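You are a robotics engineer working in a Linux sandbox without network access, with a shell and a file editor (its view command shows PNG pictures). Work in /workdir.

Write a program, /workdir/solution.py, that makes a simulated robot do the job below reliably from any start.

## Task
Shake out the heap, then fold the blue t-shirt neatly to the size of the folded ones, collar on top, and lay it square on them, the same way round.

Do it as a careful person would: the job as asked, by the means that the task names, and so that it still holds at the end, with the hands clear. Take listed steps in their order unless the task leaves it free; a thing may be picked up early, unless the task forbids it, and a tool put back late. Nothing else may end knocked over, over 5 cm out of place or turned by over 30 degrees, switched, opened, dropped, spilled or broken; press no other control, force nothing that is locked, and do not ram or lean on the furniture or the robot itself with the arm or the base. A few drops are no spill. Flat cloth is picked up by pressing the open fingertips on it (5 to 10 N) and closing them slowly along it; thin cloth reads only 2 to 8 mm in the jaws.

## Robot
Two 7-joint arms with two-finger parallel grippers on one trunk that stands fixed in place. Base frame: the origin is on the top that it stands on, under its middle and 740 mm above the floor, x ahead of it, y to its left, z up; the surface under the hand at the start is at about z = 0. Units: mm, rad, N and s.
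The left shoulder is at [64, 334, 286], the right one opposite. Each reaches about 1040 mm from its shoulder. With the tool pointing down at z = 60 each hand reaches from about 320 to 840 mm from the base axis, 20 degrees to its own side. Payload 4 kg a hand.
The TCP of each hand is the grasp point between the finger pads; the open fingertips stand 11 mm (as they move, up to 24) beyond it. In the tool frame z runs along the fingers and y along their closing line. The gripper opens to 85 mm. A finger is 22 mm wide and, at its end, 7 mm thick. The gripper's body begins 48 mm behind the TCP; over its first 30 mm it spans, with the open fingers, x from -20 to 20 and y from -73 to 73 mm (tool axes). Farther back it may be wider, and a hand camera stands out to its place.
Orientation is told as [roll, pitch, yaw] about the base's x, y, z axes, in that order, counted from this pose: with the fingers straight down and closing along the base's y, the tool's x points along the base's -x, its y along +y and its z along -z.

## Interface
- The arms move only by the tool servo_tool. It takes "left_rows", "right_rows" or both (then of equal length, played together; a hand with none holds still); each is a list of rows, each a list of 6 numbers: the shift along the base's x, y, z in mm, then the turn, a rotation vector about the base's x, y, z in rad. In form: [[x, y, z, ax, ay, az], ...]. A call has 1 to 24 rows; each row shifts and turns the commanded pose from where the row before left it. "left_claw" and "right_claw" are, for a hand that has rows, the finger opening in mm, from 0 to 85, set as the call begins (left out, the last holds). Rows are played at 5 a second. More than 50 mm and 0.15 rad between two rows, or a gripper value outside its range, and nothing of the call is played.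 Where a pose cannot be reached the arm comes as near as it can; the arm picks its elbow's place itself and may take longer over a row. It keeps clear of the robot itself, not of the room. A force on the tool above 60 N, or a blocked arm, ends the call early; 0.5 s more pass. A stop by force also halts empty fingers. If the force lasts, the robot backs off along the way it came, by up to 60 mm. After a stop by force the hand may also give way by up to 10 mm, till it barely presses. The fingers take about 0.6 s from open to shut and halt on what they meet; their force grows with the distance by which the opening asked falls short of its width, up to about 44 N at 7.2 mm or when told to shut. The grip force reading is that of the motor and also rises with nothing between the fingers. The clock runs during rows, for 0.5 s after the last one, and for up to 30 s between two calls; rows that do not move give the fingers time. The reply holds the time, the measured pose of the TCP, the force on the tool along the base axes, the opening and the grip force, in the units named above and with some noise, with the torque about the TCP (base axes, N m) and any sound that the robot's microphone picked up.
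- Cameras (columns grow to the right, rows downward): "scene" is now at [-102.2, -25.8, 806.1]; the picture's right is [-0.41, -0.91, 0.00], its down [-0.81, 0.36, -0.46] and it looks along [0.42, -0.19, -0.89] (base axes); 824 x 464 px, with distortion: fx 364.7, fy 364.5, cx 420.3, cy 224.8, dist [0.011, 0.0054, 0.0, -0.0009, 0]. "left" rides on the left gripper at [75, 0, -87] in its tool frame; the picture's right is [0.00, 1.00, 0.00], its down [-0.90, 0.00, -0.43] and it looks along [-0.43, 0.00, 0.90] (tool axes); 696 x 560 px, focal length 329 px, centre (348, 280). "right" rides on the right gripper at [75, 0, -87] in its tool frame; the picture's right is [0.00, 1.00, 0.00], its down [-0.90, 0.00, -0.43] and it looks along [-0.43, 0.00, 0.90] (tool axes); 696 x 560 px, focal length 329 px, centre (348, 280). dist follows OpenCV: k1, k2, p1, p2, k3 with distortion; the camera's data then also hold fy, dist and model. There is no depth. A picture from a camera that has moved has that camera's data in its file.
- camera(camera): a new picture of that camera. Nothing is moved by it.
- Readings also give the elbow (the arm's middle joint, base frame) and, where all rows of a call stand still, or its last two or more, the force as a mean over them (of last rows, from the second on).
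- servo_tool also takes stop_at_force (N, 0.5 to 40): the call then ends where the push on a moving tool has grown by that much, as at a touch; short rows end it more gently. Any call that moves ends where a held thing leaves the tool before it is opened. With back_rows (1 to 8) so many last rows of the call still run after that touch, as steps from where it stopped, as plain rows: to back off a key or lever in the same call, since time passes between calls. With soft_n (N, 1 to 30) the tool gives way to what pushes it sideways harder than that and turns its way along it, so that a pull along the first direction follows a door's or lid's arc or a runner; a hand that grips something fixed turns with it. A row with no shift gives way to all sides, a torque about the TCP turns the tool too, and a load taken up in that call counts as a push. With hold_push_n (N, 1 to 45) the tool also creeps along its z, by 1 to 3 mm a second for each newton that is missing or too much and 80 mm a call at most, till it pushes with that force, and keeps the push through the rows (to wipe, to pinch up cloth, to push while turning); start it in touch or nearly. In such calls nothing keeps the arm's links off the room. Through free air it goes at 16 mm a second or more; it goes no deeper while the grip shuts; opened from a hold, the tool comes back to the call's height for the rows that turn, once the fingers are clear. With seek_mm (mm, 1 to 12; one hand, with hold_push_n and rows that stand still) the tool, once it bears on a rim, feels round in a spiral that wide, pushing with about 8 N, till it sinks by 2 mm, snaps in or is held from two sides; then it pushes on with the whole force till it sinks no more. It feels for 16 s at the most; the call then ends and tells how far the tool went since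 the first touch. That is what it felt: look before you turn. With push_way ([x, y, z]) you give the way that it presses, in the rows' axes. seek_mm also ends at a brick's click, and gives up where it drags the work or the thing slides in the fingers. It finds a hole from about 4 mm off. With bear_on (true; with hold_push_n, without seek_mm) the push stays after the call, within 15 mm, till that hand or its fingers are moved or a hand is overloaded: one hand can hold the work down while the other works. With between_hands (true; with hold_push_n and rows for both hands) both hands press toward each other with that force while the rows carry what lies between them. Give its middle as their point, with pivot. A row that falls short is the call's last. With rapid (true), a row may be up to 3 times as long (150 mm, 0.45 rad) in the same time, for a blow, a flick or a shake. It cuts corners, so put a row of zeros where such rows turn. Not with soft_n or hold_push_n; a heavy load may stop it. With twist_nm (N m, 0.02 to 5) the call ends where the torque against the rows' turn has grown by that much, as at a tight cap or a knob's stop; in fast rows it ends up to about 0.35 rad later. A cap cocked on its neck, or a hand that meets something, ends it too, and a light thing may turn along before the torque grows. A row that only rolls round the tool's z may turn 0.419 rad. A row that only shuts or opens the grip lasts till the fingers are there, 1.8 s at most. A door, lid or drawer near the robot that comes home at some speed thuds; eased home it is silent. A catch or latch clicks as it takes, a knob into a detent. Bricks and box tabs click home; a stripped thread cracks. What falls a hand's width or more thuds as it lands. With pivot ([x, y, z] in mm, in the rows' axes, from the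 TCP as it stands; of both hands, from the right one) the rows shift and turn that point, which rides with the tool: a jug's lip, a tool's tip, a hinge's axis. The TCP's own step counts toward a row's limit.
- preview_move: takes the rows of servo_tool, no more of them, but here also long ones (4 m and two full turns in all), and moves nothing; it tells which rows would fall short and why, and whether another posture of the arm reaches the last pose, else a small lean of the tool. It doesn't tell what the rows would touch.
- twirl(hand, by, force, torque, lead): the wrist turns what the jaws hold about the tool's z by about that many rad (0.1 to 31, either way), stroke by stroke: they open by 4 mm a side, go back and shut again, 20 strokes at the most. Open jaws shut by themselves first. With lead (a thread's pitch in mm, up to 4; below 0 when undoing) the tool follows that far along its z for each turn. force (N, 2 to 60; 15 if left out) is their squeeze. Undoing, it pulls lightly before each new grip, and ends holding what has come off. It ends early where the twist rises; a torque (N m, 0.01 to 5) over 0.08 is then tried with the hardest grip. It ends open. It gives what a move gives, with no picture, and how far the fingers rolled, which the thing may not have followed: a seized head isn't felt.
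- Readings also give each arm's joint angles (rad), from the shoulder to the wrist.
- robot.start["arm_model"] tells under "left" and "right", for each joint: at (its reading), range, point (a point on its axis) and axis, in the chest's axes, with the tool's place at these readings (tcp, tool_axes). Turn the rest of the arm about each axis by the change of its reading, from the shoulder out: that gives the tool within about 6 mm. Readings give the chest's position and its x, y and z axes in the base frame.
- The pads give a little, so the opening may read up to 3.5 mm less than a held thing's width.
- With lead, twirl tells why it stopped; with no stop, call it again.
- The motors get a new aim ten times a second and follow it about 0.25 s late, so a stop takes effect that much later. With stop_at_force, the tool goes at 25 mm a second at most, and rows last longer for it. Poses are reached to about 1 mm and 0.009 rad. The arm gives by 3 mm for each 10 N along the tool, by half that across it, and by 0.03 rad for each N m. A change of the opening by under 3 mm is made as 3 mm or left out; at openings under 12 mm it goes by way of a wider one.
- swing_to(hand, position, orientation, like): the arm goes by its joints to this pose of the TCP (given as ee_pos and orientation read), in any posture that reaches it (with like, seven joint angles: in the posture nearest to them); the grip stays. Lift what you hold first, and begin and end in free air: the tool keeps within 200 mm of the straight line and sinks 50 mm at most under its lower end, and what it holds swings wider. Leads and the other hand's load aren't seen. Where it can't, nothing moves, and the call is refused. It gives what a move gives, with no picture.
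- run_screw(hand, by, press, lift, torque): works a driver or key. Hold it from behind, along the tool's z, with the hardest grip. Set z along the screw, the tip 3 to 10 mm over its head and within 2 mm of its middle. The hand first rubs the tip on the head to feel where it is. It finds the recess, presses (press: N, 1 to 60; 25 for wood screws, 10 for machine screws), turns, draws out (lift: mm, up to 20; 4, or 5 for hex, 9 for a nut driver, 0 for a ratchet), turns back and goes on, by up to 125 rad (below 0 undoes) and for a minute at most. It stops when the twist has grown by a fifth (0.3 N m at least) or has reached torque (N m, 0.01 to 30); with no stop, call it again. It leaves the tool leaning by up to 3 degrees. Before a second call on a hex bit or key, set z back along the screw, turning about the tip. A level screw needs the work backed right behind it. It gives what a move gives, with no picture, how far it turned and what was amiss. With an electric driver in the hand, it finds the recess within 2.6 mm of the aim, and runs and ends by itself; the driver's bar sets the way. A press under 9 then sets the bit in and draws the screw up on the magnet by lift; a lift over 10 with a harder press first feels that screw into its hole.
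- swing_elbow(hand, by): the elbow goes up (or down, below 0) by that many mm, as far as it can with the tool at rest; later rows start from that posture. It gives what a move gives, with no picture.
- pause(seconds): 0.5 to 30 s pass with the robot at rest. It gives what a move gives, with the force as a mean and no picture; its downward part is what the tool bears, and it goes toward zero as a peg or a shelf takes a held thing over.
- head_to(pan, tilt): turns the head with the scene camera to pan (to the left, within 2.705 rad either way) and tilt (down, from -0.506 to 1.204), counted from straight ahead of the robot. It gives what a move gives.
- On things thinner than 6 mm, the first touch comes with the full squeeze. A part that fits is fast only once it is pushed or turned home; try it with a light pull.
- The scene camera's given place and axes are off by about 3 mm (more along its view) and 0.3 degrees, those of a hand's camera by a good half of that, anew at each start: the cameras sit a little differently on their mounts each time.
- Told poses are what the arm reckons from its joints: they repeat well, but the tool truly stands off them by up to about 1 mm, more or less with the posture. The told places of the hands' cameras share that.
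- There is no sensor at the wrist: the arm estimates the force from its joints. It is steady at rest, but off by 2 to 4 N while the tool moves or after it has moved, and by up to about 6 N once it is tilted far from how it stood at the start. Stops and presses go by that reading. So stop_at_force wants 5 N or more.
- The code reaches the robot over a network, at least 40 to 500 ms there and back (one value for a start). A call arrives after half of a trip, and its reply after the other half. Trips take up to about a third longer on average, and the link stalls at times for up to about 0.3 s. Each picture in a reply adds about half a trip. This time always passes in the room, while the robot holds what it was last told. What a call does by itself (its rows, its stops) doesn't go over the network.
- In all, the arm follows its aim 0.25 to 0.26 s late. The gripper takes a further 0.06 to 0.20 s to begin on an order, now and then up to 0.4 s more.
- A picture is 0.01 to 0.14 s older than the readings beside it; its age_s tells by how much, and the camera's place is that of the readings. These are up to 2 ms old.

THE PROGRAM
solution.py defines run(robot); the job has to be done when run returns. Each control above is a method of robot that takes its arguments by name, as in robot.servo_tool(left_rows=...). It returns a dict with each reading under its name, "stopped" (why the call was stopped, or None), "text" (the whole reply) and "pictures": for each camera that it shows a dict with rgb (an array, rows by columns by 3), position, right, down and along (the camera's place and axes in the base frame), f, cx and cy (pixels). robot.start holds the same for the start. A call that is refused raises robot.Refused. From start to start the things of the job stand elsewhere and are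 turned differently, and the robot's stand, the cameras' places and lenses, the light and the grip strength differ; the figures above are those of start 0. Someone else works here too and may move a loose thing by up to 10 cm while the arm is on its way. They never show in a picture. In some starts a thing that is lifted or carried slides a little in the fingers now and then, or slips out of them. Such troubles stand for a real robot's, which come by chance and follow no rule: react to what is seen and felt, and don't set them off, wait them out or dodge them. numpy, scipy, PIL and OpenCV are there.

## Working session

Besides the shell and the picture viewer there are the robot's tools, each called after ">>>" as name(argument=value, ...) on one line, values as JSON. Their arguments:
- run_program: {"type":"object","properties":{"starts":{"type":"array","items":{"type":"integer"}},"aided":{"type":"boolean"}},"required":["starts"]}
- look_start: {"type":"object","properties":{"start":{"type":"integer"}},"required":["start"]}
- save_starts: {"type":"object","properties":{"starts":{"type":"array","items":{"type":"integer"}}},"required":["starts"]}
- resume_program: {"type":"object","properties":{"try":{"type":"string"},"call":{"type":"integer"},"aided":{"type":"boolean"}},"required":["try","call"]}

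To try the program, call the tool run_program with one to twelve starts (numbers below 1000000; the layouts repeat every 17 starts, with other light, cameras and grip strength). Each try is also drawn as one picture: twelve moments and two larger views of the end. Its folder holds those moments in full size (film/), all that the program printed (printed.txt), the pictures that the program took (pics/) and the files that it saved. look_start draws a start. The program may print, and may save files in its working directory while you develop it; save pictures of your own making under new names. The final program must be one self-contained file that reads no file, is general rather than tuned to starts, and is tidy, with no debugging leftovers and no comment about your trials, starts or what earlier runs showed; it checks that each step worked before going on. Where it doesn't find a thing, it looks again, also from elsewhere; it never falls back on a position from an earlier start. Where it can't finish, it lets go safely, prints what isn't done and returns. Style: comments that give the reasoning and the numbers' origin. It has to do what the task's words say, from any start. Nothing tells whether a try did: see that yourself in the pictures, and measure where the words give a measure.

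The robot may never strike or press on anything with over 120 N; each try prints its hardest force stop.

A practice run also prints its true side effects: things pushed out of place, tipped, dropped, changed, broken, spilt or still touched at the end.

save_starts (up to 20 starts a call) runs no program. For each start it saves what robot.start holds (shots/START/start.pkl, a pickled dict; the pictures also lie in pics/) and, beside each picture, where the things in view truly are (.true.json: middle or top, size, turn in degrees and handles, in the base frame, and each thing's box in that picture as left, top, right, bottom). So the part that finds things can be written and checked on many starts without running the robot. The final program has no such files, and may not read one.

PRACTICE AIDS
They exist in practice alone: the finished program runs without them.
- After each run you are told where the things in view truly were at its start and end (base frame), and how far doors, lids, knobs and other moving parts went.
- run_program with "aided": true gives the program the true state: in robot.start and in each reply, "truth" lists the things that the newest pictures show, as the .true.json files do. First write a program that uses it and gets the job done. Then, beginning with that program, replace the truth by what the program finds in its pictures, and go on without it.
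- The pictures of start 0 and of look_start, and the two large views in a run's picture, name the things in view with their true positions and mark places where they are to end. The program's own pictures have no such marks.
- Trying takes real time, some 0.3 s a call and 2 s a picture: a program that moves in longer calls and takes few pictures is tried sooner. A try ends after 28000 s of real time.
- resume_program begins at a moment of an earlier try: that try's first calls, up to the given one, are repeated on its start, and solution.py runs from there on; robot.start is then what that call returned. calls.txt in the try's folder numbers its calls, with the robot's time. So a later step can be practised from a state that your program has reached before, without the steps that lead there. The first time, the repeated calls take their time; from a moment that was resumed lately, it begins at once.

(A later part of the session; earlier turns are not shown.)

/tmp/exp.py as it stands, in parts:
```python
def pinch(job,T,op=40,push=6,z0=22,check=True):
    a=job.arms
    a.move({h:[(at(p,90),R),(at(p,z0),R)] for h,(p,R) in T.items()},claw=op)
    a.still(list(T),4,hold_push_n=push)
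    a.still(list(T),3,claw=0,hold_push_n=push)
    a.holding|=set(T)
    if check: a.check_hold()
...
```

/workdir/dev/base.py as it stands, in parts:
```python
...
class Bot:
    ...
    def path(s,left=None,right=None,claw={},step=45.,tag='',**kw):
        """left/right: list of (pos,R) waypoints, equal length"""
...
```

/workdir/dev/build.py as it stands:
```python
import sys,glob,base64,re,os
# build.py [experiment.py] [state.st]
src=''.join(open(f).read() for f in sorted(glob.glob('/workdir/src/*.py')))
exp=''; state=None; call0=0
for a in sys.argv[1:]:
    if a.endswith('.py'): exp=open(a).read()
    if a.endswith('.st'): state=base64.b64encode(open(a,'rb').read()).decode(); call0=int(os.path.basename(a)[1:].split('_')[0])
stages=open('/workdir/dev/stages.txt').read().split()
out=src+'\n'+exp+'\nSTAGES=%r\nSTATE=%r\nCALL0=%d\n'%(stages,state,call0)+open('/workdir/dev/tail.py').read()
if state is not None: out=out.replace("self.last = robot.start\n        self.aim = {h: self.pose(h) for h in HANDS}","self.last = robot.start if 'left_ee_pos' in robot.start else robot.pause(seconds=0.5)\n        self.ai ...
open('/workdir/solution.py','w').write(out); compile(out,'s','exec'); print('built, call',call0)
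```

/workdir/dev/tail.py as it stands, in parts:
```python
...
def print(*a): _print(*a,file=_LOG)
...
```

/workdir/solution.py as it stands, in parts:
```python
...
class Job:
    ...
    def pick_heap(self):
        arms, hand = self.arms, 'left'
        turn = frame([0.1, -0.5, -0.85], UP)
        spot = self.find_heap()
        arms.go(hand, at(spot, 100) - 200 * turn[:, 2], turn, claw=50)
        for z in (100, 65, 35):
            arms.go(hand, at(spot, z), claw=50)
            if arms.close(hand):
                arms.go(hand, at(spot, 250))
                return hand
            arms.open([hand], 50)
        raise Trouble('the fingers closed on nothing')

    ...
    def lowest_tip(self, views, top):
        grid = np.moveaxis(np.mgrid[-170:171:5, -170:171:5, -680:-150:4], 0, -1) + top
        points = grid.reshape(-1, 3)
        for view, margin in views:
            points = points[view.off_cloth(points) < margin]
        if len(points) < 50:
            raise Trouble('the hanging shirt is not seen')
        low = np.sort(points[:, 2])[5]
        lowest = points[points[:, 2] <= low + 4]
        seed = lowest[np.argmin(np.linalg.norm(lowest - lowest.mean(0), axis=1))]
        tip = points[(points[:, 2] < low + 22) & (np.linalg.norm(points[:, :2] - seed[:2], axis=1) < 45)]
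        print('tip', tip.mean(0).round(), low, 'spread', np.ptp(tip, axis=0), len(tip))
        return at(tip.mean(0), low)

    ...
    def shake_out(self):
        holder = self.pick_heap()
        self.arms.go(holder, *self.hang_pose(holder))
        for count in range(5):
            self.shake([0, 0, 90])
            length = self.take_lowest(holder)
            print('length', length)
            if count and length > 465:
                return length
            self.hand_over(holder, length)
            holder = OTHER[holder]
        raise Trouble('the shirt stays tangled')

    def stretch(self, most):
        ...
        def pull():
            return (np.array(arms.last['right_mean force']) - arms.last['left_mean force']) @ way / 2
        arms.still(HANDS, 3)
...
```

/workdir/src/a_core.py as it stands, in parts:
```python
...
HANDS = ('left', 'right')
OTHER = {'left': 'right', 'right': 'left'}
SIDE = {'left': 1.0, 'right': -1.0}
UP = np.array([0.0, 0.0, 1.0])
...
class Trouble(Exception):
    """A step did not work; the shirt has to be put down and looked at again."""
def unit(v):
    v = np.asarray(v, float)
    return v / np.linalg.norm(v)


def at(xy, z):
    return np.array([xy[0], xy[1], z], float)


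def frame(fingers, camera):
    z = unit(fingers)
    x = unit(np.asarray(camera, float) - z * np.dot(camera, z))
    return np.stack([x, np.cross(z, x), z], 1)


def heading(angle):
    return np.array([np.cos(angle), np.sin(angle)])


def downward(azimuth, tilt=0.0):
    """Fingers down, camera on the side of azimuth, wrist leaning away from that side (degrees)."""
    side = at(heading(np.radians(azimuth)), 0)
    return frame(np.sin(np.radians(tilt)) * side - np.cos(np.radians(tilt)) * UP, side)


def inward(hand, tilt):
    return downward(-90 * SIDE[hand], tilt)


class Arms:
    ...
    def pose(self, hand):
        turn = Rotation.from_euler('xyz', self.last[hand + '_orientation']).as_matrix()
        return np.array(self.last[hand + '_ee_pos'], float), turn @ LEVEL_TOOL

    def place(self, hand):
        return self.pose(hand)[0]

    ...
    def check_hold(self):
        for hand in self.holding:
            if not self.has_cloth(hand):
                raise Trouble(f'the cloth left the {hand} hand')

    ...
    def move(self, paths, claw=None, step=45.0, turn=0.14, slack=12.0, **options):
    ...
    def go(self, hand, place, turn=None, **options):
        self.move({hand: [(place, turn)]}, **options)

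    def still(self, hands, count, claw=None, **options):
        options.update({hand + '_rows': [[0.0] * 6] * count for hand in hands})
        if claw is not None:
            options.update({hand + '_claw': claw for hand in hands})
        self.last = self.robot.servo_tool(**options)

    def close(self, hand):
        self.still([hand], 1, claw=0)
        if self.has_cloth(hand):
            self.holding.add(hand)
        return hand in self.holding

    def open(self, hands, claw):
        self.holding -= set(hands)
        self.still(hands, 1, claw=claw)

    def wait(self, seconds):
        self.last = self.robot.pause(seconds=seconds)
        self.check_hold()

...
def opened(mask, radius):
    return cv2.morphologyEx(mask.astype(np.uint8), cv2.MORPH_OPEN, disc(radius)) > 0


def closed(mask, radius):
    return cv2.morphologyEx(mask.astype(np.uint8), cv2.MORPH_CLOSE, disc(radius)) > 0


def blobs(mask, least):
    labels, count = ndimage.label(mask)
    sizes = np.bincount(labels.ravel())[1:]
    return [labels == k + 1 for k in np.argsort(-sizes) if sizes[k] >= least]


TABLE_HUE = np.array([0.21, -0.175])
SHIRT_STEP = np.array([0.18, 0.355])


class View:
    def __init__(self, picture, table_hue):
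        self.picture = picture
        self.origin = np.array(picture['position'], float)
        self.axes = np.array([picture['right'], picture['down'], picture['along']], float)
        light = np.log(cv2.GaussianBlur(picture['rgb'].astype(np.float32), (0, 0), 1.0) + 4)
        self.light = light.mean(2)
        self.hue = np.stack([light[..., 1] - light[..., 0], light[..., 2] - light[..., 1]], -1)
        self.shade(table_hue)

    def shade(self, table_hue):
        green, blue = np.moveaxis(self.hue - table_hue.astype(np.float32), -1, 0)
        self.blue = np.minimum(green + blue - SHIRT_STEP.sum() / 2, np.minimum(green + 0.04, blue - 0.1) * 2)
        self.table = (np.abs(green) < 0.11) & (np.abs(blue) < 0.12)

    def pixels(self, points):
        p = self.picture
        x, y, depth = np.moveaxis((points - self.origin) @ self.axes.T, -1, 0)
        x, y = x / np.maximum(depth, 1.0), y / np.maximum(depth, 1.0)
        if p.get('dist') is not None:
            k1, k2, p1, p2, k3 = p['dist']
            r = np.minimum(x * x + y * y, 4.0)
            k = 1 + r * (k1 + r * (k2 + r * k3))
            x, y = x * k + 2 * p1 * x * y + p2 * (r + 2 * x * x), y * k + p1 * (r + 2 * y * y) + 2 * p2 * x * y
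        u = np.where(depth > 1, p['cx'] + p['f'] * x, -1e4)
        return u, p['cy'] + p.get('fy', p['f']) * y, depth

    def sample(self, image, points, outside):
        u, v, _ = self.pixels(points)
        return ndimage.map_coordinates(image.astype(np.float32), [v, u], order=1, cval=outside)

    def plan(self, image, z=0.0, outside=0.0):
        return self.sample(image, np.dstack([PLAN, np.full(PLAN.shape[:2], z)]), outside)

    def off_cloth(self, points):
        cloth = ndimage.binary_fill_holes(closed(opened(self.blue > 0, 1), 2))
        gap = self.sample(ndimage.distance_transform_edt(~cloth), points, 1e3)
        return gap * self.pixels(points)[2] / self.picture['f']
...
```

View /workdir/pics/a.png

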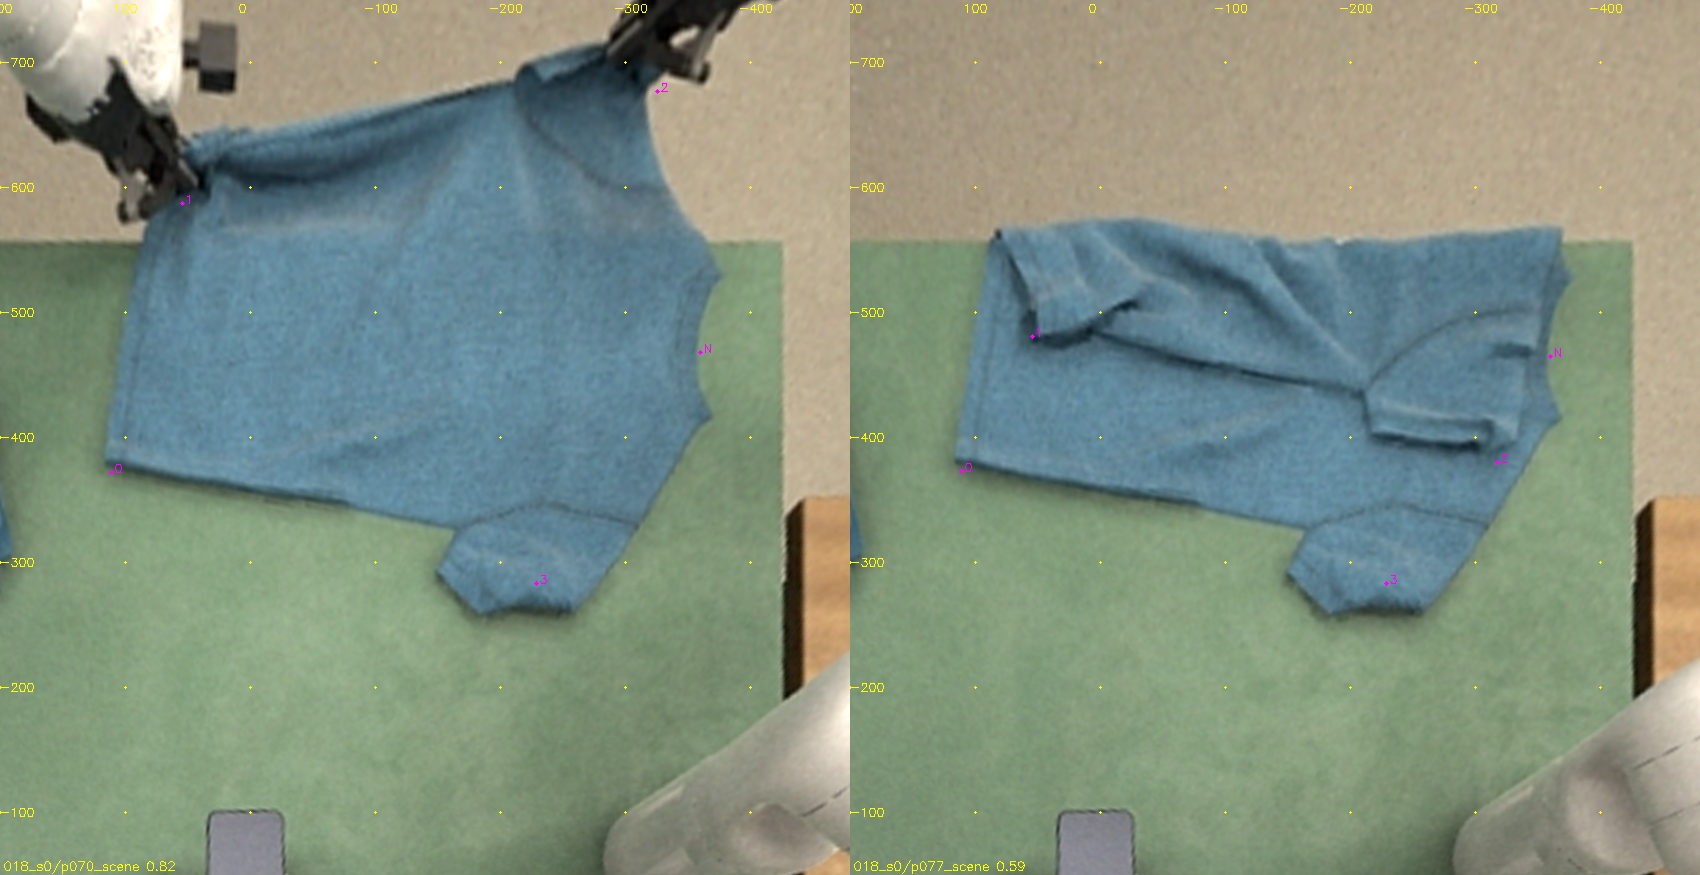

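```bash
cd /workdir && python3 - <<'E'
s=open('src/a_core.py').read()
i=s.index("TABLE_HUE = ")
s=s[:i]+'''SHIRT_STEP = np.array([0.18, 0.355])
CELL = 2.0
CORNER = np.array([-60.0, -640.0])
PLAN = CORNER + CELL * np.moveaxis(np.mgrid[0:400, 0:720], 0, -1)
X, Y = PLAN[..., 0], PLAN[..., 1]


def lookup(plan, points, outside=0.0):
    cells = np.moveaxis((np.asarray(points) - CORNER) / CELL, -1, 0)
    return ndimage.map_coordinates(plan.astype(np.float32), cells, order=1, cval=outside)


def grown(mask, mm):
    return ndimage.distance_transform_edt(~mask) * CELL <= mm


class View:
    def __init__(self, picture, table_hue=None):
        self.picture = picture
        self.origin = np.array(picture['position'], float)
        self.axes = np.array([picture['right'], picture['down'], picture['along']], float)
        light = np.log(cv2.GaussianBlur(picture['rgb'].astype(np.float32), (0, 0), 1.0) + 4)
        self.light = light.mean(2)
        self.hue = np.stack([light[..., 1] - light[..., 0], light[..., 2] - light[..., 1]], -1)
        if table_hue is not None:
            self.shade(table_hue)

    def shade(self, table_hue):
        green, blue = np.moveaxis(self.hue - table_hue.astype(np.float32), -1, 0)
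        self.blue = np.minimum(green + blue - SHIRT_STEP.sum() / 2, np.minimum(green + 0.04, blue - 0.1) * 2)
        self.table = (np.abs(green) < 0.11) & (np.abs(blue) < 0.12)

    def pixels(self, points):
        p = self.picture
        x, y, depth = np.moveaxis((points - self.origin) @ self.axes.T, -1, 0)
        x, y = x / np.maximum(depth, 1.0), y / np.maximum(depth, 1.0)
        if p.get('dist') is not None:
            k1, k2, p1, p2, k3 = p['dist']
            r = np.minimum(x * x + y * y, 4.0)
            k = 1 + r * (k1 + r * (k2 + r * k3))
            x, y = x * k + 2 * p1 * x * y + p2 * (r + 2 * x * x), y * k + p1 * (r + 2 * y * y) + 2 * p2 * x * y
        u = np.where(depth > 1, p['cx'] + p['f'] * x, -1e4)
        return u, p['cy'] + p.get('fy', p['f']) * y, depth

    def sample(self, image, points, outside):
        u, v, _ = self.pixels(points)
        return ndimage.map_coordinates(image.astype(np.float32), [v, u], order=1, cval=outside)

    def plan(self, image, z=0.0, outside=0.0):
        return self.sample(image, np.dstack([PLAN, np.full(X.shape, z)]), outside)

    def cloth(self):
        return ndimage.binary_fill_holes(closed(opened(self.blue > 0, 1), 2))

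    def off_cloth(self, points):
        gap = self.sample(ndimage.distance_transform_edt(~self.cloth()), points, 1e3)
        return gap * self.pixels(points)[2] / self.picture['f']

    def printed(self):
        """The print: whatever is ringed by the shirt's blue and is lighter than it."""
        cloth = self.cloth()
        if not cloth.any():
            return cloth
        return cloth & (self.blue < -0.05) & (self.light > np.median(self.light[cloth]) + 0.15)


class Eyes:
    def __init__(self, robot):
        self.robot = robot
        self.table_hue = {}
        self.head = None

    def look(self, camera):
        return View(self.robot.camera(camera=camera)['pictures'][camera], self.table_hue.get(camera))

    def scene(self, pan, tilt):
        if self.head != (pan, tilt):
            self.robot.head_to(pan=pan, tilt=tilt)
            self.head = (pan, tilt)
        return self.look('scene')

    def calibrate(self, camera, view, table):
        u, v, _ = view.pixels(np.c_[PLAN[table], np.zeros(table.sum())])
        rows, columns = view.light.shape
        free = rows if camera == 'scene' else 0.55 * rows
        seen = (u >= 0) & (u < columns) & (v >= 0) & (v < free)
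        hues = view.hue[v[seen].astype(int), u[seen].astype(int)]
        hue = np.median(hues, 0)
        for _ in range(3):
            hue = np.median(hues[np.abs(hues - hue).max(1) < 0.12], 0)
        self.table_hue[camera] = hue
        view.shade(hue)


'''
s=s.replace('''def inward(hand, tilt):
    return downward(-90 * SIDE[hand], tilt)
''','''def inward(hand, tilt, ahead=0.0):
    """Camera toward the other arm; the wrist leans outward by tilt and away from the robot by ahead (degrees)."""
    lean = np.tan(np.radians([ahead, SIDE[hand] * tilt]))
    return frame(-at(lean, 1), [0, -SIDE[hand], 0])
''')
s=s.replace('''    def wait(self, seconds):''','''    def pinch(self, spots, claw=32, push=6):
        """Takes flat cloth at hand: (place, orientation)."""
        hands = list(spots)
        self.move({h: [(at(p, 60), turn), (at(p, 26), turn)] for h, (p, turn) in spots.items()}, claw=claw, step=30)
        self.still(hands, 3, hold_push_n=push)
        self.still(hands, 3, claw=0, hold_push_n=push)
        self.holding |= set(hands)
        self.check_hold()

    def wait(self, seconds):''')
open('src/a_core.py','w').write(s)
E
cat > src/b_job.py <<'E'
AT_TABLE = (-0.2, 1.05)
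AT_HANGING = (-0.15, 0.7)
PARK = {'left': np.array([470.0, 330.0, 330.0]), 'right': np.array([470.0, -480.0, 330.0])}

# Half of the flat shirt's outline: across from the middle, and down from the collar's corners.
OUTLINE = np.array([[0, 15], [30, 12], [57, 0], [155, 49], [215, 88], [272, 134], [209, 225], [168, 205],
                    [163, 478], [0, 478]], float)
LENGTH = OUTLINE[-1, 1]


def box_of(mask):
    (x, y), (a, b), angle = cv2.minAreaRect(PLAN[mask].astype(np.float32))
    return np.array([x, y]), np.array([a, b]), np.radians(angle)


def corner(mask, way, inset):
    """A point on the mask, inset from its edge, as far as it gets in the direction way."""
    points = PLAN[ndimage.distance_transform_edt(mask) * CELL >= inset]
    if not len(points):
        raise Trouble('no cloth where a corner should be')
    reach = points @ unit(way)
    return points[reach > reach.max() - 2].mean(0)


class Axes:
    """The flat shirt's own frame: u across it (away from the robot), v from the collar to the hem."""

    def __init__(self, origin, angle):
        self.origin, self.angle = np.asarray(origin, float), angle
        self.u, self.v = heading(angle), heading(angle - np.pi / 2)

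    def out(self, points):
        return self.origin + np.asarray(points, float) @ np.array([self.u, self.v])

    def into(self, points):
        return (np.asarray(points, float) - self.origin) @ np.array([self.u, self.v]).T


def along_line(corners, step=6.0):
    parts = [np.linspace(a, b, max(2, int(np.linalg.norm(b - a) / step)), endpoint=False)
             for a, b in zip(corners[:-1], corners[1:])]
    return np.concatenate(parts)


def fit_outline(edge, guess):
    """Lays the shirt's outline on the seen edges; the collar counts most as it can't be mistaken."""
    half = along_line(OUTLINE)
    points = np.concatenate([half, half * [-1, 1]])
    weight = np.where(points[:, 1] < 50, 3.0, 1.0)
    gap = ndimage.distance_transform_edt(~edge) * CELL
    best = guess
    for sigma, reach, step, swing in ((8.0, 66, 6, 15.0), (4.0, 6, 1, 2.5)):
        near = np.exp(-0.5 * (gap / sigma) ** 2)
        shifts = np.moveaxis(np.mgrid[-reach:reach + 1:step, -reach:reach + 1:step], 0, -1).reshape(-1, 1, 2)
        found = []
        for angle in best.angle + np.radians(np.linspace(-swing, swing, 13)):
            middle = best.out([0, LENGTH / 2])
            origin = middle - Axes([0, 0], angle).out([0, LENGTH / 2])
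            scores = lookup(near, Axes(origin, angle).out(points) + shifts) @ weight
            found.append((scores.max(), Axes(origin + shifts[scores.argmax(), 0], angle)))
        best = max(found, key=lambda f: f[0])[1]
    collar = points[(points[:, 1] < 50) & (points[:, 0] < 80)]
    return best, np.mean(lookup(gap, best.out(collar), 99) < 7)


class Job:
    def __init__(self, robot):
        self.robot = robot
        self.arms = Arms(robot)
        self.eyes = Eyes(robot)
        self.width, self.length = 212.0, 242.0

    def park(self):
        for hand in HANDS:
            self.arms.swing(hand, PARK[hand], inward(hand, 20))

    def survey(self):
        self.park()
        view = self.eyes.scene(*AT_TABLE)
        self.eyes.calibrate('scene', view, (X > 50) & (X < 480) & (Y > -350))
        top = blobs(opened(view.plan(view.table) > 0.5, 3), 5000)[0]
        for hand in HANDS:
            self.eyes.calibrate(hand, self.eyes.look(hand), opened(top, 8))
        self.far = np.percentile(np.where(top, X, -1e3).max(0)[top.any(0)], 70)
        self.right = np.percentile(np.where(top, Y, 1e3).min(1)[top.any(1)], 30)
        things = blobs(self.cloth_plan(view, 25), 2500)
        fill = [t.sum() * CELL ** 2 / box_of(t)[1].prod() for t in things]
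        self.pile = things[int(np.argmax(fill))]
        print('table', self.far, self.right, 'fill', np.round(fill, 2), [box_of(t) for t in things])

    def cloth_plan(self, view, z):
        blue = opened(view.plan(view.blue, z, -1) > 0, 2)
        return ndimage.binary_fill_holes(closed(blue, 2)) & (Y > self.right - 80) & (X < self.far + 180)

    def shirt_plan(self, view, z=4.0):
        found = blobs(opened(self.cloth_plan(view, z) & ~grown(self.pile, 22), 3), 1000)
        if not found:
            raise Trouble('the shirt is not seen')
        return found[0]

    def pick_heap(self):
        arms, hand = self.arms, 'left'
        turn = frame([0.1, -0.5, -0.85], UP)
        depth = ndimage.distance_transform_edt(self.shirt_plan(self.eyes.scene(*AT_TABLE), 50))
        spot = PLAN[depth > 0.8 * depth.max()].mean(0)
        arms.go(hand, at(spot, 100) - 200 * turn[:, 2], turn, claw=50)
        for z in (100, 65, 35):
            arms.go(hand, at(spot, z), claw=50)
            if arms.close(hand):
                arms.go(hand, at(spot, 250))
                return hand
            arms.open([hand], 50)
        raise Trouble('the fingers closed on nothing')

    def hang_pose(self, hand):
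        return np.array([min(400.0, self.far - 120), -40.0, 800.0]), frame([0.45, -0.87 * SIDE[hand], -0.2], UP)

    def shake(self, way):
        rows = [(k * np.r_[way, 0, 0, 0]).tolist() for k in (-1, 0, 1, 0, -1, 0, 1, 0)]
        self.arms.last = self.robot.servo_tool(rapid=True, **{h + '_rows': rows for h in self.arms.holding})
        self.arms.check_hold()

    def lowest_tip(self, views, top):
        points = np.moveaxis(np.mgrid[-170:171:4, -170:171:4, -600:-150:4], 0, -1).reshape(-1, 3) + top
        for view, margin in views:
            points = points[view.off_cloth(points) < margin]
        if len(points) < 50:
            raise Trouble('the hanging shirt is not seen')
        low = np.sort(points[:, 2])[8]
        lowest = points[points[:, 2] <= low + 4]
        seed = lowest[np.argmin(np.linalg.norm(lowest - lowest.mean(0), axis=1))]
        tip = points[(points[:, 2] < low + 14) & (np.linalg.norm(points[:, :2] - seed[:2], axis=1) < 40)]
        print('tip', tip.mean(0).round(), low, 'spread', np.ptp(tip, axis=0), len(tip))
        return at(tip.mean(0), low)

    def take_lowest(self, holder):
        arms, eyes, free = self.arms, self.eyes, OTHER[holder]
        top = arms.place(holder)
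        turn = frame([0, -SIDE[free], -0.1], UP)
        way = turn[:, 2]
        view = eyes.scene(*AT_HANGING)
        sheet = np.moveaxis(np.mgrid[0:1, -100:101:5, -600:-150:4], 0, -1).reshape(-1, 3) + top
        seen = sheet[view.off_cloth(sheet) < 1]
        if len(seen) < 20:
            raise Trouble('the hanging shirt is not seen')
        guess = at(top, np.clip(np.sort(seen[:, 2])[3] + 20, 300, 520))
        views = []
        for ahead in (130, -30):
            arms.go(free, guess - 240 * way + [ahead, 0, -25], turn, claw=85)
            views.append((eyes.look(free), 2))
        views.append((eyes.scene(*AT_HANGING), 10))
        tip = self.lowest_tip(views, top)
        arms.go(free, tip - 130 * way - 20 * UP)
        views.insert(0, (eyes.look(free), 2))
        tip = self.lowest_tip(views, top)
        grasp = tip + 17 * UP + 4 * way
        arms.move({free: [(grasp - 90 * way, None), (grasp, None)]}, step=30)
        if not arms.close(free):
            arms.open([free], 85)
            arms.go(free, grasp - 150 * way)
            return None
        return top[2] - tip[2]

    def hand_over(self, old, length):
        arms, new = self.arms, OTHER[old]
        top, turn = self.hang_pose(new)
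        span = max(0.7 * length, 200)
        level = at(top, 620) + [0, SIDE[new] * 0.3 * span, 0]
        aside = level + [0, SIDE[old] * span, -40]
        arms.move({new: [(level, frame([0.2, -SIDE[new], -0.2], UP))],
                   old: [(aside, frame([0.4, -SIDE[old], -0.5], UP))]})
        arms.open([old], 85)
        arms.go(old, aside - 70 * arms.pose(old)[1][:, 2], slack=60)
        wait = at(top, 420) + [100, SIDE[old] * 270, 0]
        arms.move({new: [(top, turn)], old: [(wait, frame([0, -SIDE[old], -0.1], UP))]}, slack=30)

    def shake_out(self, holder, clean):
        """Hand over hand to the lowest tip, until two opposite tips are held. clean counts the single tips so far."""
        self.arms.go(holder, *self.hang_pose(holder))
        for _ in range(8):
            self.shake([0, 0, 90])
            length = self.take_lowest(holder)
            print('length', length)
            if length is None:
                continue
            clean = clean + 1 if length > 440 else 0
            if clean >= 2:
                return length
            self.hand_over(holder, length)
            holder = OTHER[holder]
        raise Trouble('the shirt stays tangled')

    def stretch(self, most):
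        arms = self.arms
        way = unit(arms.place('left') - arms.place('right'))

        def pull():
            return (np.array(arms.last['right_mean force']) - arms.last['left_mean force']) @ way / 2

        def span():
            return np.linalg.norm(arms.place('left') - arms.place('right'))
        arms.still(HANDS, 3)
        slack = pull()
        while span() < most and pull() - slack < 2.0:
            arms.move({h: [(arms.aim[h][0] + 6 * SIDE[h] * way, None)] * 4 for h in HANDS})
            print('stretch', span(), pull() - slack)
        return span()

    def hanging_sheet(self, view):
        """The points of the upright plane through both hands, with what the picture shows there."""
        left, right = self.arms.place('left'), self.arms.place('right')
        share, drop = np.meshgrid(np.linspace(-0.2, 1.2, 140), np.arange(0, min(left[2], right[2]), 4.0))
        points = right + share[..., None] * (left - right) - drop[..., None] * UP
        found = blobs(view.sample(view.cloth(), points, 0) > 0.5, 500)
        found = [f for f in found if drop[f].min() < 60]
        if not found:
            raise Trouble('the hanging shirt is not seen')
        area = 4 * 0.01 * np.linalg.norm(left - right)
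        printed = (found[0] & (view.sample(view.printed(), points, 0) > 0.5)).sum() * area
        low = found[0] & (drop > drop[found[0]].max() - 25)
        print('sheet', share[low].mean(), drop[found[0]].max(), found[0].sum() * area, printed)
        return share[low].mean(), drop[found[0]].max(), printed

    def lay_diagonal(self, span):
        arms = self.arms

        def both(x, y, z, tilt, apart=span, ahead=0):
            return {h: [([x, y + SIDE[h] * apart / 2, z], inward(h, tilt, ahead))] for h in HANDS}
        arms.move(both(420, -100, 500, 55))
        self.shake([0, 0, 70])
        share, drop, _ = self.hanging_sheet(self.eyes.scene(*AT_HANGING))
        hem = 'left' if share > 0.5 else 'right'
        room = {'left': min(Y[self.pile].min() - 75, 90), 'right': self.right + 75}
        y = room[hem] - SIDE[hem] * span / 2
        end = self.far - 85
        start = max(end - 330, 200)
        arms.move(both(start, y, 360, 45, ahead=15), slack=40)
        arms.move(both(start + 50, y, 260, 45), slack=40)
        ends = both(end, y, 40, 45)
        if hem == 'right':
            ends['left'] = [([end, min(y + span / 2, Y[self.pile].min() - 10), 90], inward('left', 45))]
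        arms.move(ends, slack=40)
        arms.open(HANDS, 50)
        arms.move({h: [(arms.place(h) + [0, 50 * SIDE[h], 90], None)] for h in HANDS}, slack=60)
        self.park()
        return hem

    def corner_turn(self, hand, spot):
        """Fingers down, closing along x, leaning as far as the arm needs to reach the spot."""
        reach = np.linalg.norm(spot - [60, 335 * SIDE[hand]])
        if reach < 300 and SIDE[hand] * spot[1] < 370:
            return downward(np.degrees(np.arctan2(spot[1] - 335 * SIDE[hand], spot[0] - 60)),
                            -np.degrees(np.arcsin(min((350 - reach) / 309, 0.7))))
        return inward(hand, 15 if 300 < reach < 600 else 30)

    def take_tips(self, hem):
        """Pinches the laid shirt's free sleeve and hem corner, or the one that leads to the right pair."""
        arms = self.arms
        view = self.eyes.scene(*AT_TABLE)
        shirt = self.shirt_plan(view)
        on_table = shirt & (X < self.far - 6) & (Y > self.right + 6)
        sleeve = corner(on_table, [-1, 0.6 * SIDE[hem]], 15)
        tip = corner(on_table, [0.45, SIDE[hem]], 12)
        printed = (shirt & (view.plan(view.printed(), 4) > 0.5)).sum() * CELL ** 2
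        print('tips', hem, sleeve, tip, 'printed', printed, 'area', shirt.sum() * CELL ** 2)
        if hem == 'right':
            spots = {'left': sleeve, 'right': tip}
        else:
            spots = {'left': sleeve} if printed > 300 else {'right': tip}
        spots = {h: (p, self.corner_turn(h, p)) for h, p in spots.items()}
        arms.move({h: [(at(p, 130), turn)] for h, (p, turn) in spots.items()}, claw=32)
        arms.pinch(spots)
        arms.move({h: [(at(p, 150), None)] for h, (p, _) in spots.items()})
        return list(spots)

    def hold_side(self):
        """Holds the shirt up by sleeve and hem; says whether its back is toward the robot."""
        arms = self.arms
        arms.move({'left': [([400, -60, 400], inward('left', 40)), ([400, 10, 570], inward('left', 50))],
                   'right': [([430, -340, 380], inward('right', 40)), ([400, -300, 540], inward('right', 50))]})
        self.span = self.stretch(400)
        self.shake([0, 0, 60])
        _, self.drop, printed = self.hanging_sheet(self.eyes.scene(*AT_HANGING))
        return printed < 1000

    def lay_open(self):
        arms = self.arms
        middle = self.far - 12 - self.width / 2
        collar = max(min(Y[self.pile].min() - 45, self.right + LENGTH + 50), self.right + LENGTH - 5)
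        span = self.span - 10
        y = collar - 300
        # x and z of the sleeve hand, then of the hem hand
        stations = [(140, 530, 205, 500), (145, 480, 205, 455), (200, 450, 215, 410),
                    (300, 350, 235, 300), (350, 320, 290, 285), (middle + 250, 35, middle + 150, 35)]
        paths = {h: [] for h in HANDS}
        for k, (xl, zl, xr, zr) in enumerate(stations):
            apart = np.sqrt(span ** 2 - (xl - xr) ** 2 - (zl - zr) ** 2)
            share = k / (len(stations) - 1)
            paths['left'].append(([xl, y + apart / 2, zl], inward('left', 45 - 22 * share, 10 - 27 * share)))
            paths['right'].append(([xr, y - apart / 2, zr], inward('right', 42 - 20 * share, 28 - 45 * share)))
        arms.move(paths, slack=40)
        return Axes([middle, collar], 0.0)

    def edges(self, view, shirt):
        """The shirt's edge where it is seen against the bare table."""
        table = opened(view.plan(view.table) > 0.5, 1) & (X < self.far - 4)
        return shirt & grown(~shirt, 2) & grown(table & ~shirt, 12)

    def fold_path(self, hand, axes, line, turns):
        """Carries the held point over the fold line u = line to its mirror image."""
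        u, v = axes.into(self.arms.place(hand)[:2])
        arm = u - line
        land = line - arm + 6 * np.sign(arm)
        arc = [(0.25, 0.5), (0.5, 0.62), (0.75, 0.5), (1.0, 0.0)]
        return [(at(axes.out([u + k * (land - u), v]), 34 + lift * abs(arm)), turns(k)) for k, lift in arc]

    def fold_far_side(self, guess):
        arms = self.arms
        view = self.eyes.scene(*AT_TABLE)
        axes, match = fit_outline(self.edges(view, self.shirt_plan(view)), guess)
        print('axes', axes.origin, np.degrees(axes.angle), match)
        arms.move({h: self.fold_path(h, axes, self.width / 2, lambda k: inward(h, 23, -17 + 34 * k)) for h in HANDS},
                  slack=30)
        self.eyes.scene(*AT_TABLE)
        self.let_go(HANDS)
        return axes

    def let_go(self, hands):
        arms = self.arms
        arms.open(hands, 28)
        arms.move({h: [(arms.place(h) - 30 * arms.pose(h)[1][:, 2], None), (arms.place(h) + 120 * UP, None)]
                   for h in hands}, slack=60)

    def fold_near_side(self, axes):
        arms = self.arms
        view = self.eyes.scene(*AT_TABLE)
        shirt = self.shirt_plan(view) & (Y > self.right + 6)
        v = axes.into(PLAN)[..., 1]
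        spots = {'left': corner(shirt & (v < 260), -axes.u - 0.3 * axes.v, 15),
                 'right': corner(shirt & (v > 300), -axes.u + axes.v, 15)}
        print('near', spots, [axes.into(p) for p in spots.values()])
        turns = {'left': inward('left', 15), 'right': inward('right', 30)}
        arms.move({h: [(at(spots[h], 130), turns[h])] for h in HANDS}, claw=32)
        arms.pinch({h: (spots[h], turns[h]) for h in HANDS})
        arms.move({h: self.fold_path(h, axes, -self.width / 2, lambda k: inward(h, 25, -15 * k)) for h in HANDS},
                  slack=30)
        self.eyes.scene(*AT_TABLE)
        self.let_go(HANDS)
        self.park()
        self.eyes.scene(*AT_TABLE)

    def open_out(self, holder, clean):
        for _ in range(4):
            hands = self.take_tips(self.lay_diagonal(self.shake_out(holder, clean)))
            holder, clean = hands[0], 1
            if len(hands) == 2:
                if self.hold_side():
                    return self.lay_open()
                holder = 'left'
                self.hand_over('right', self.span)
        raise Trouble('the shirt would not come round')


def run(robot):
    job = Job(robot)
    job.survey()
    axes = job.open_out(job.pick_heap(), 0)
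    job.fold_near_side(job.fold_far_side(axes))
E
echo "survey pick_heap take_lowest hand_over lay_diagonal take_tips hold_side lay_open fold_far_side fold_near_side" > dev/stages.txt
python3 dev/build.py
cat > dev/load.py <<'E'
import sys,pickle,glob,zlib,cv2,numpy as np
sys.path.insert(0,'/workdir/dev')
exec(''.join(open(f).read() for f in sorted(glob.glob('/workdir/src/*.py'))),globals())
def pic(f): return pickle.load(open(glob.glob(f)[0],'rb'))
class _R: start=pickle.load(open('/workdir/shots/0/start.pkl','rb'))
E
python3 - <<'E'
exec(open('dev/load.py').read())
import time
j=Job(_R())
for k in (0,1,3,5,10,12):
    v=View(pic(f'runs/012_start{k}/p006*')); j.eyes.calibrate('scene',v,(X > 50) & (X < 480) & (Y > -350))
    top = blobs(opened(v.plan(v.table) > 0.5, 3), 5000)[0]
    for h,n in(('left',2),('right',4)): j.eyes.calibrate(h,View(pic(f'runs/012_start{k}/p00{n}*')),opened(top,8))
    print(k,{c:h.round(2) for c,h in j.eyes.table_hue.items()})
v=View(pic(f'runs/012_start0/p006*')); j.eyes.calibrate('scene',v,(X > 50) & (X < 480) & (Y > -350))
j.far=558;j.right=-428; j.pile=blobs(j.cloth_plan(v,25),2500)[0]
for f in ('runs/012_start0/p050*','runs/017_start0/p068*','runs/007_start0/p06*','runs/006_start0/p07*'):
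    p=pic(f); v=View(p,j.eyes.table_hue['scene'])
    for h in HANDS: j.arms.last[h+'_ee_pos']=p['hands'][h][0]
    j.hanging_sheet(v)
v=View(pic('runs/012_start0/p056*'),j.eyes.table_hue['scene']); s=j.shirt_plan(v); print(corner(s,[-1,.6],15),(s&(v.plan(v.printed(),4)>.5)).sum()*4)
t=time.time(); a,m=fit_outline(j.edges(v,s),Axes([350,-260],np.radians(125))); print(a.origin,np.degrees(a.angle),m,time.time()-t)
v=View(pic('runs/018_start0/p070*'),j.eyes.table_hue['scene']); s=j.shirt_plan(v)
a,m=fit_outline(j.edges(v,s),Axes([440,-400],np.radians(180))); print(a.origin,np.degrees(a.angle),m)
E
```

```text
built, call 0
0 {'scene': array([ 0.17, -0.23], dtype=float32), 'left': array([ 0.18, -0.23], dtype=float32), 'right': array([ 0.22, -0.22], dtype=float32)}
1 {'scene': array([ 0.19, -0.14], dtype=float32), 'left': array([ 0.19, -0.14], dtype=float32), 'right': array([ 0.2 , -0.14], dtype=float32)}
3 {'scene': array([ 0.12, -0.21], dtype=float32), 'left': array([ 0.2 , -0.16], dtype=float32), 'right': array([ 0.2 , -0.17], dtype=float32)}
5 {'scene': array([ 0.23, -0.13], dtype=float32), 'left': array([ 0.22, -0.11], dtype=float32), 'right': array([ 0.22, -0.13], dtype=float32)}
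10 {'scene': array([ 0.18, -0.24], dtype=float32), 'left': array([ 0.18, -0.2 ], dtype=float32), 'right': array([ 0.23, -0.2 ], dtype=float32)}
12 {'scene': array([ 0.19, -0.18], dtype=float32), 'left': array([ 0.24, -0.15], dtype=float32), 'right': array([ 0.03, -0.26], dtype=float32)}
sheet 0.6283845650752126 280.0 93208.09113924211 5571.893687336111
sheet 0.24377961045797505 452.0 124422.37648819116 0.0
sheet 0.40193345323741 336.0 96720.38189025724 0.0
sheet 0.41423510937442937 272.0 88488.40883116839 340.34003396603225
[301.6  21.6] 8740
[ 349.16589026 -259.40921325] 127.50000000000001 1.0 0.10096478462219238
[ 473.80424006 -370.95532187] 172.5 0.5952380952380952
```

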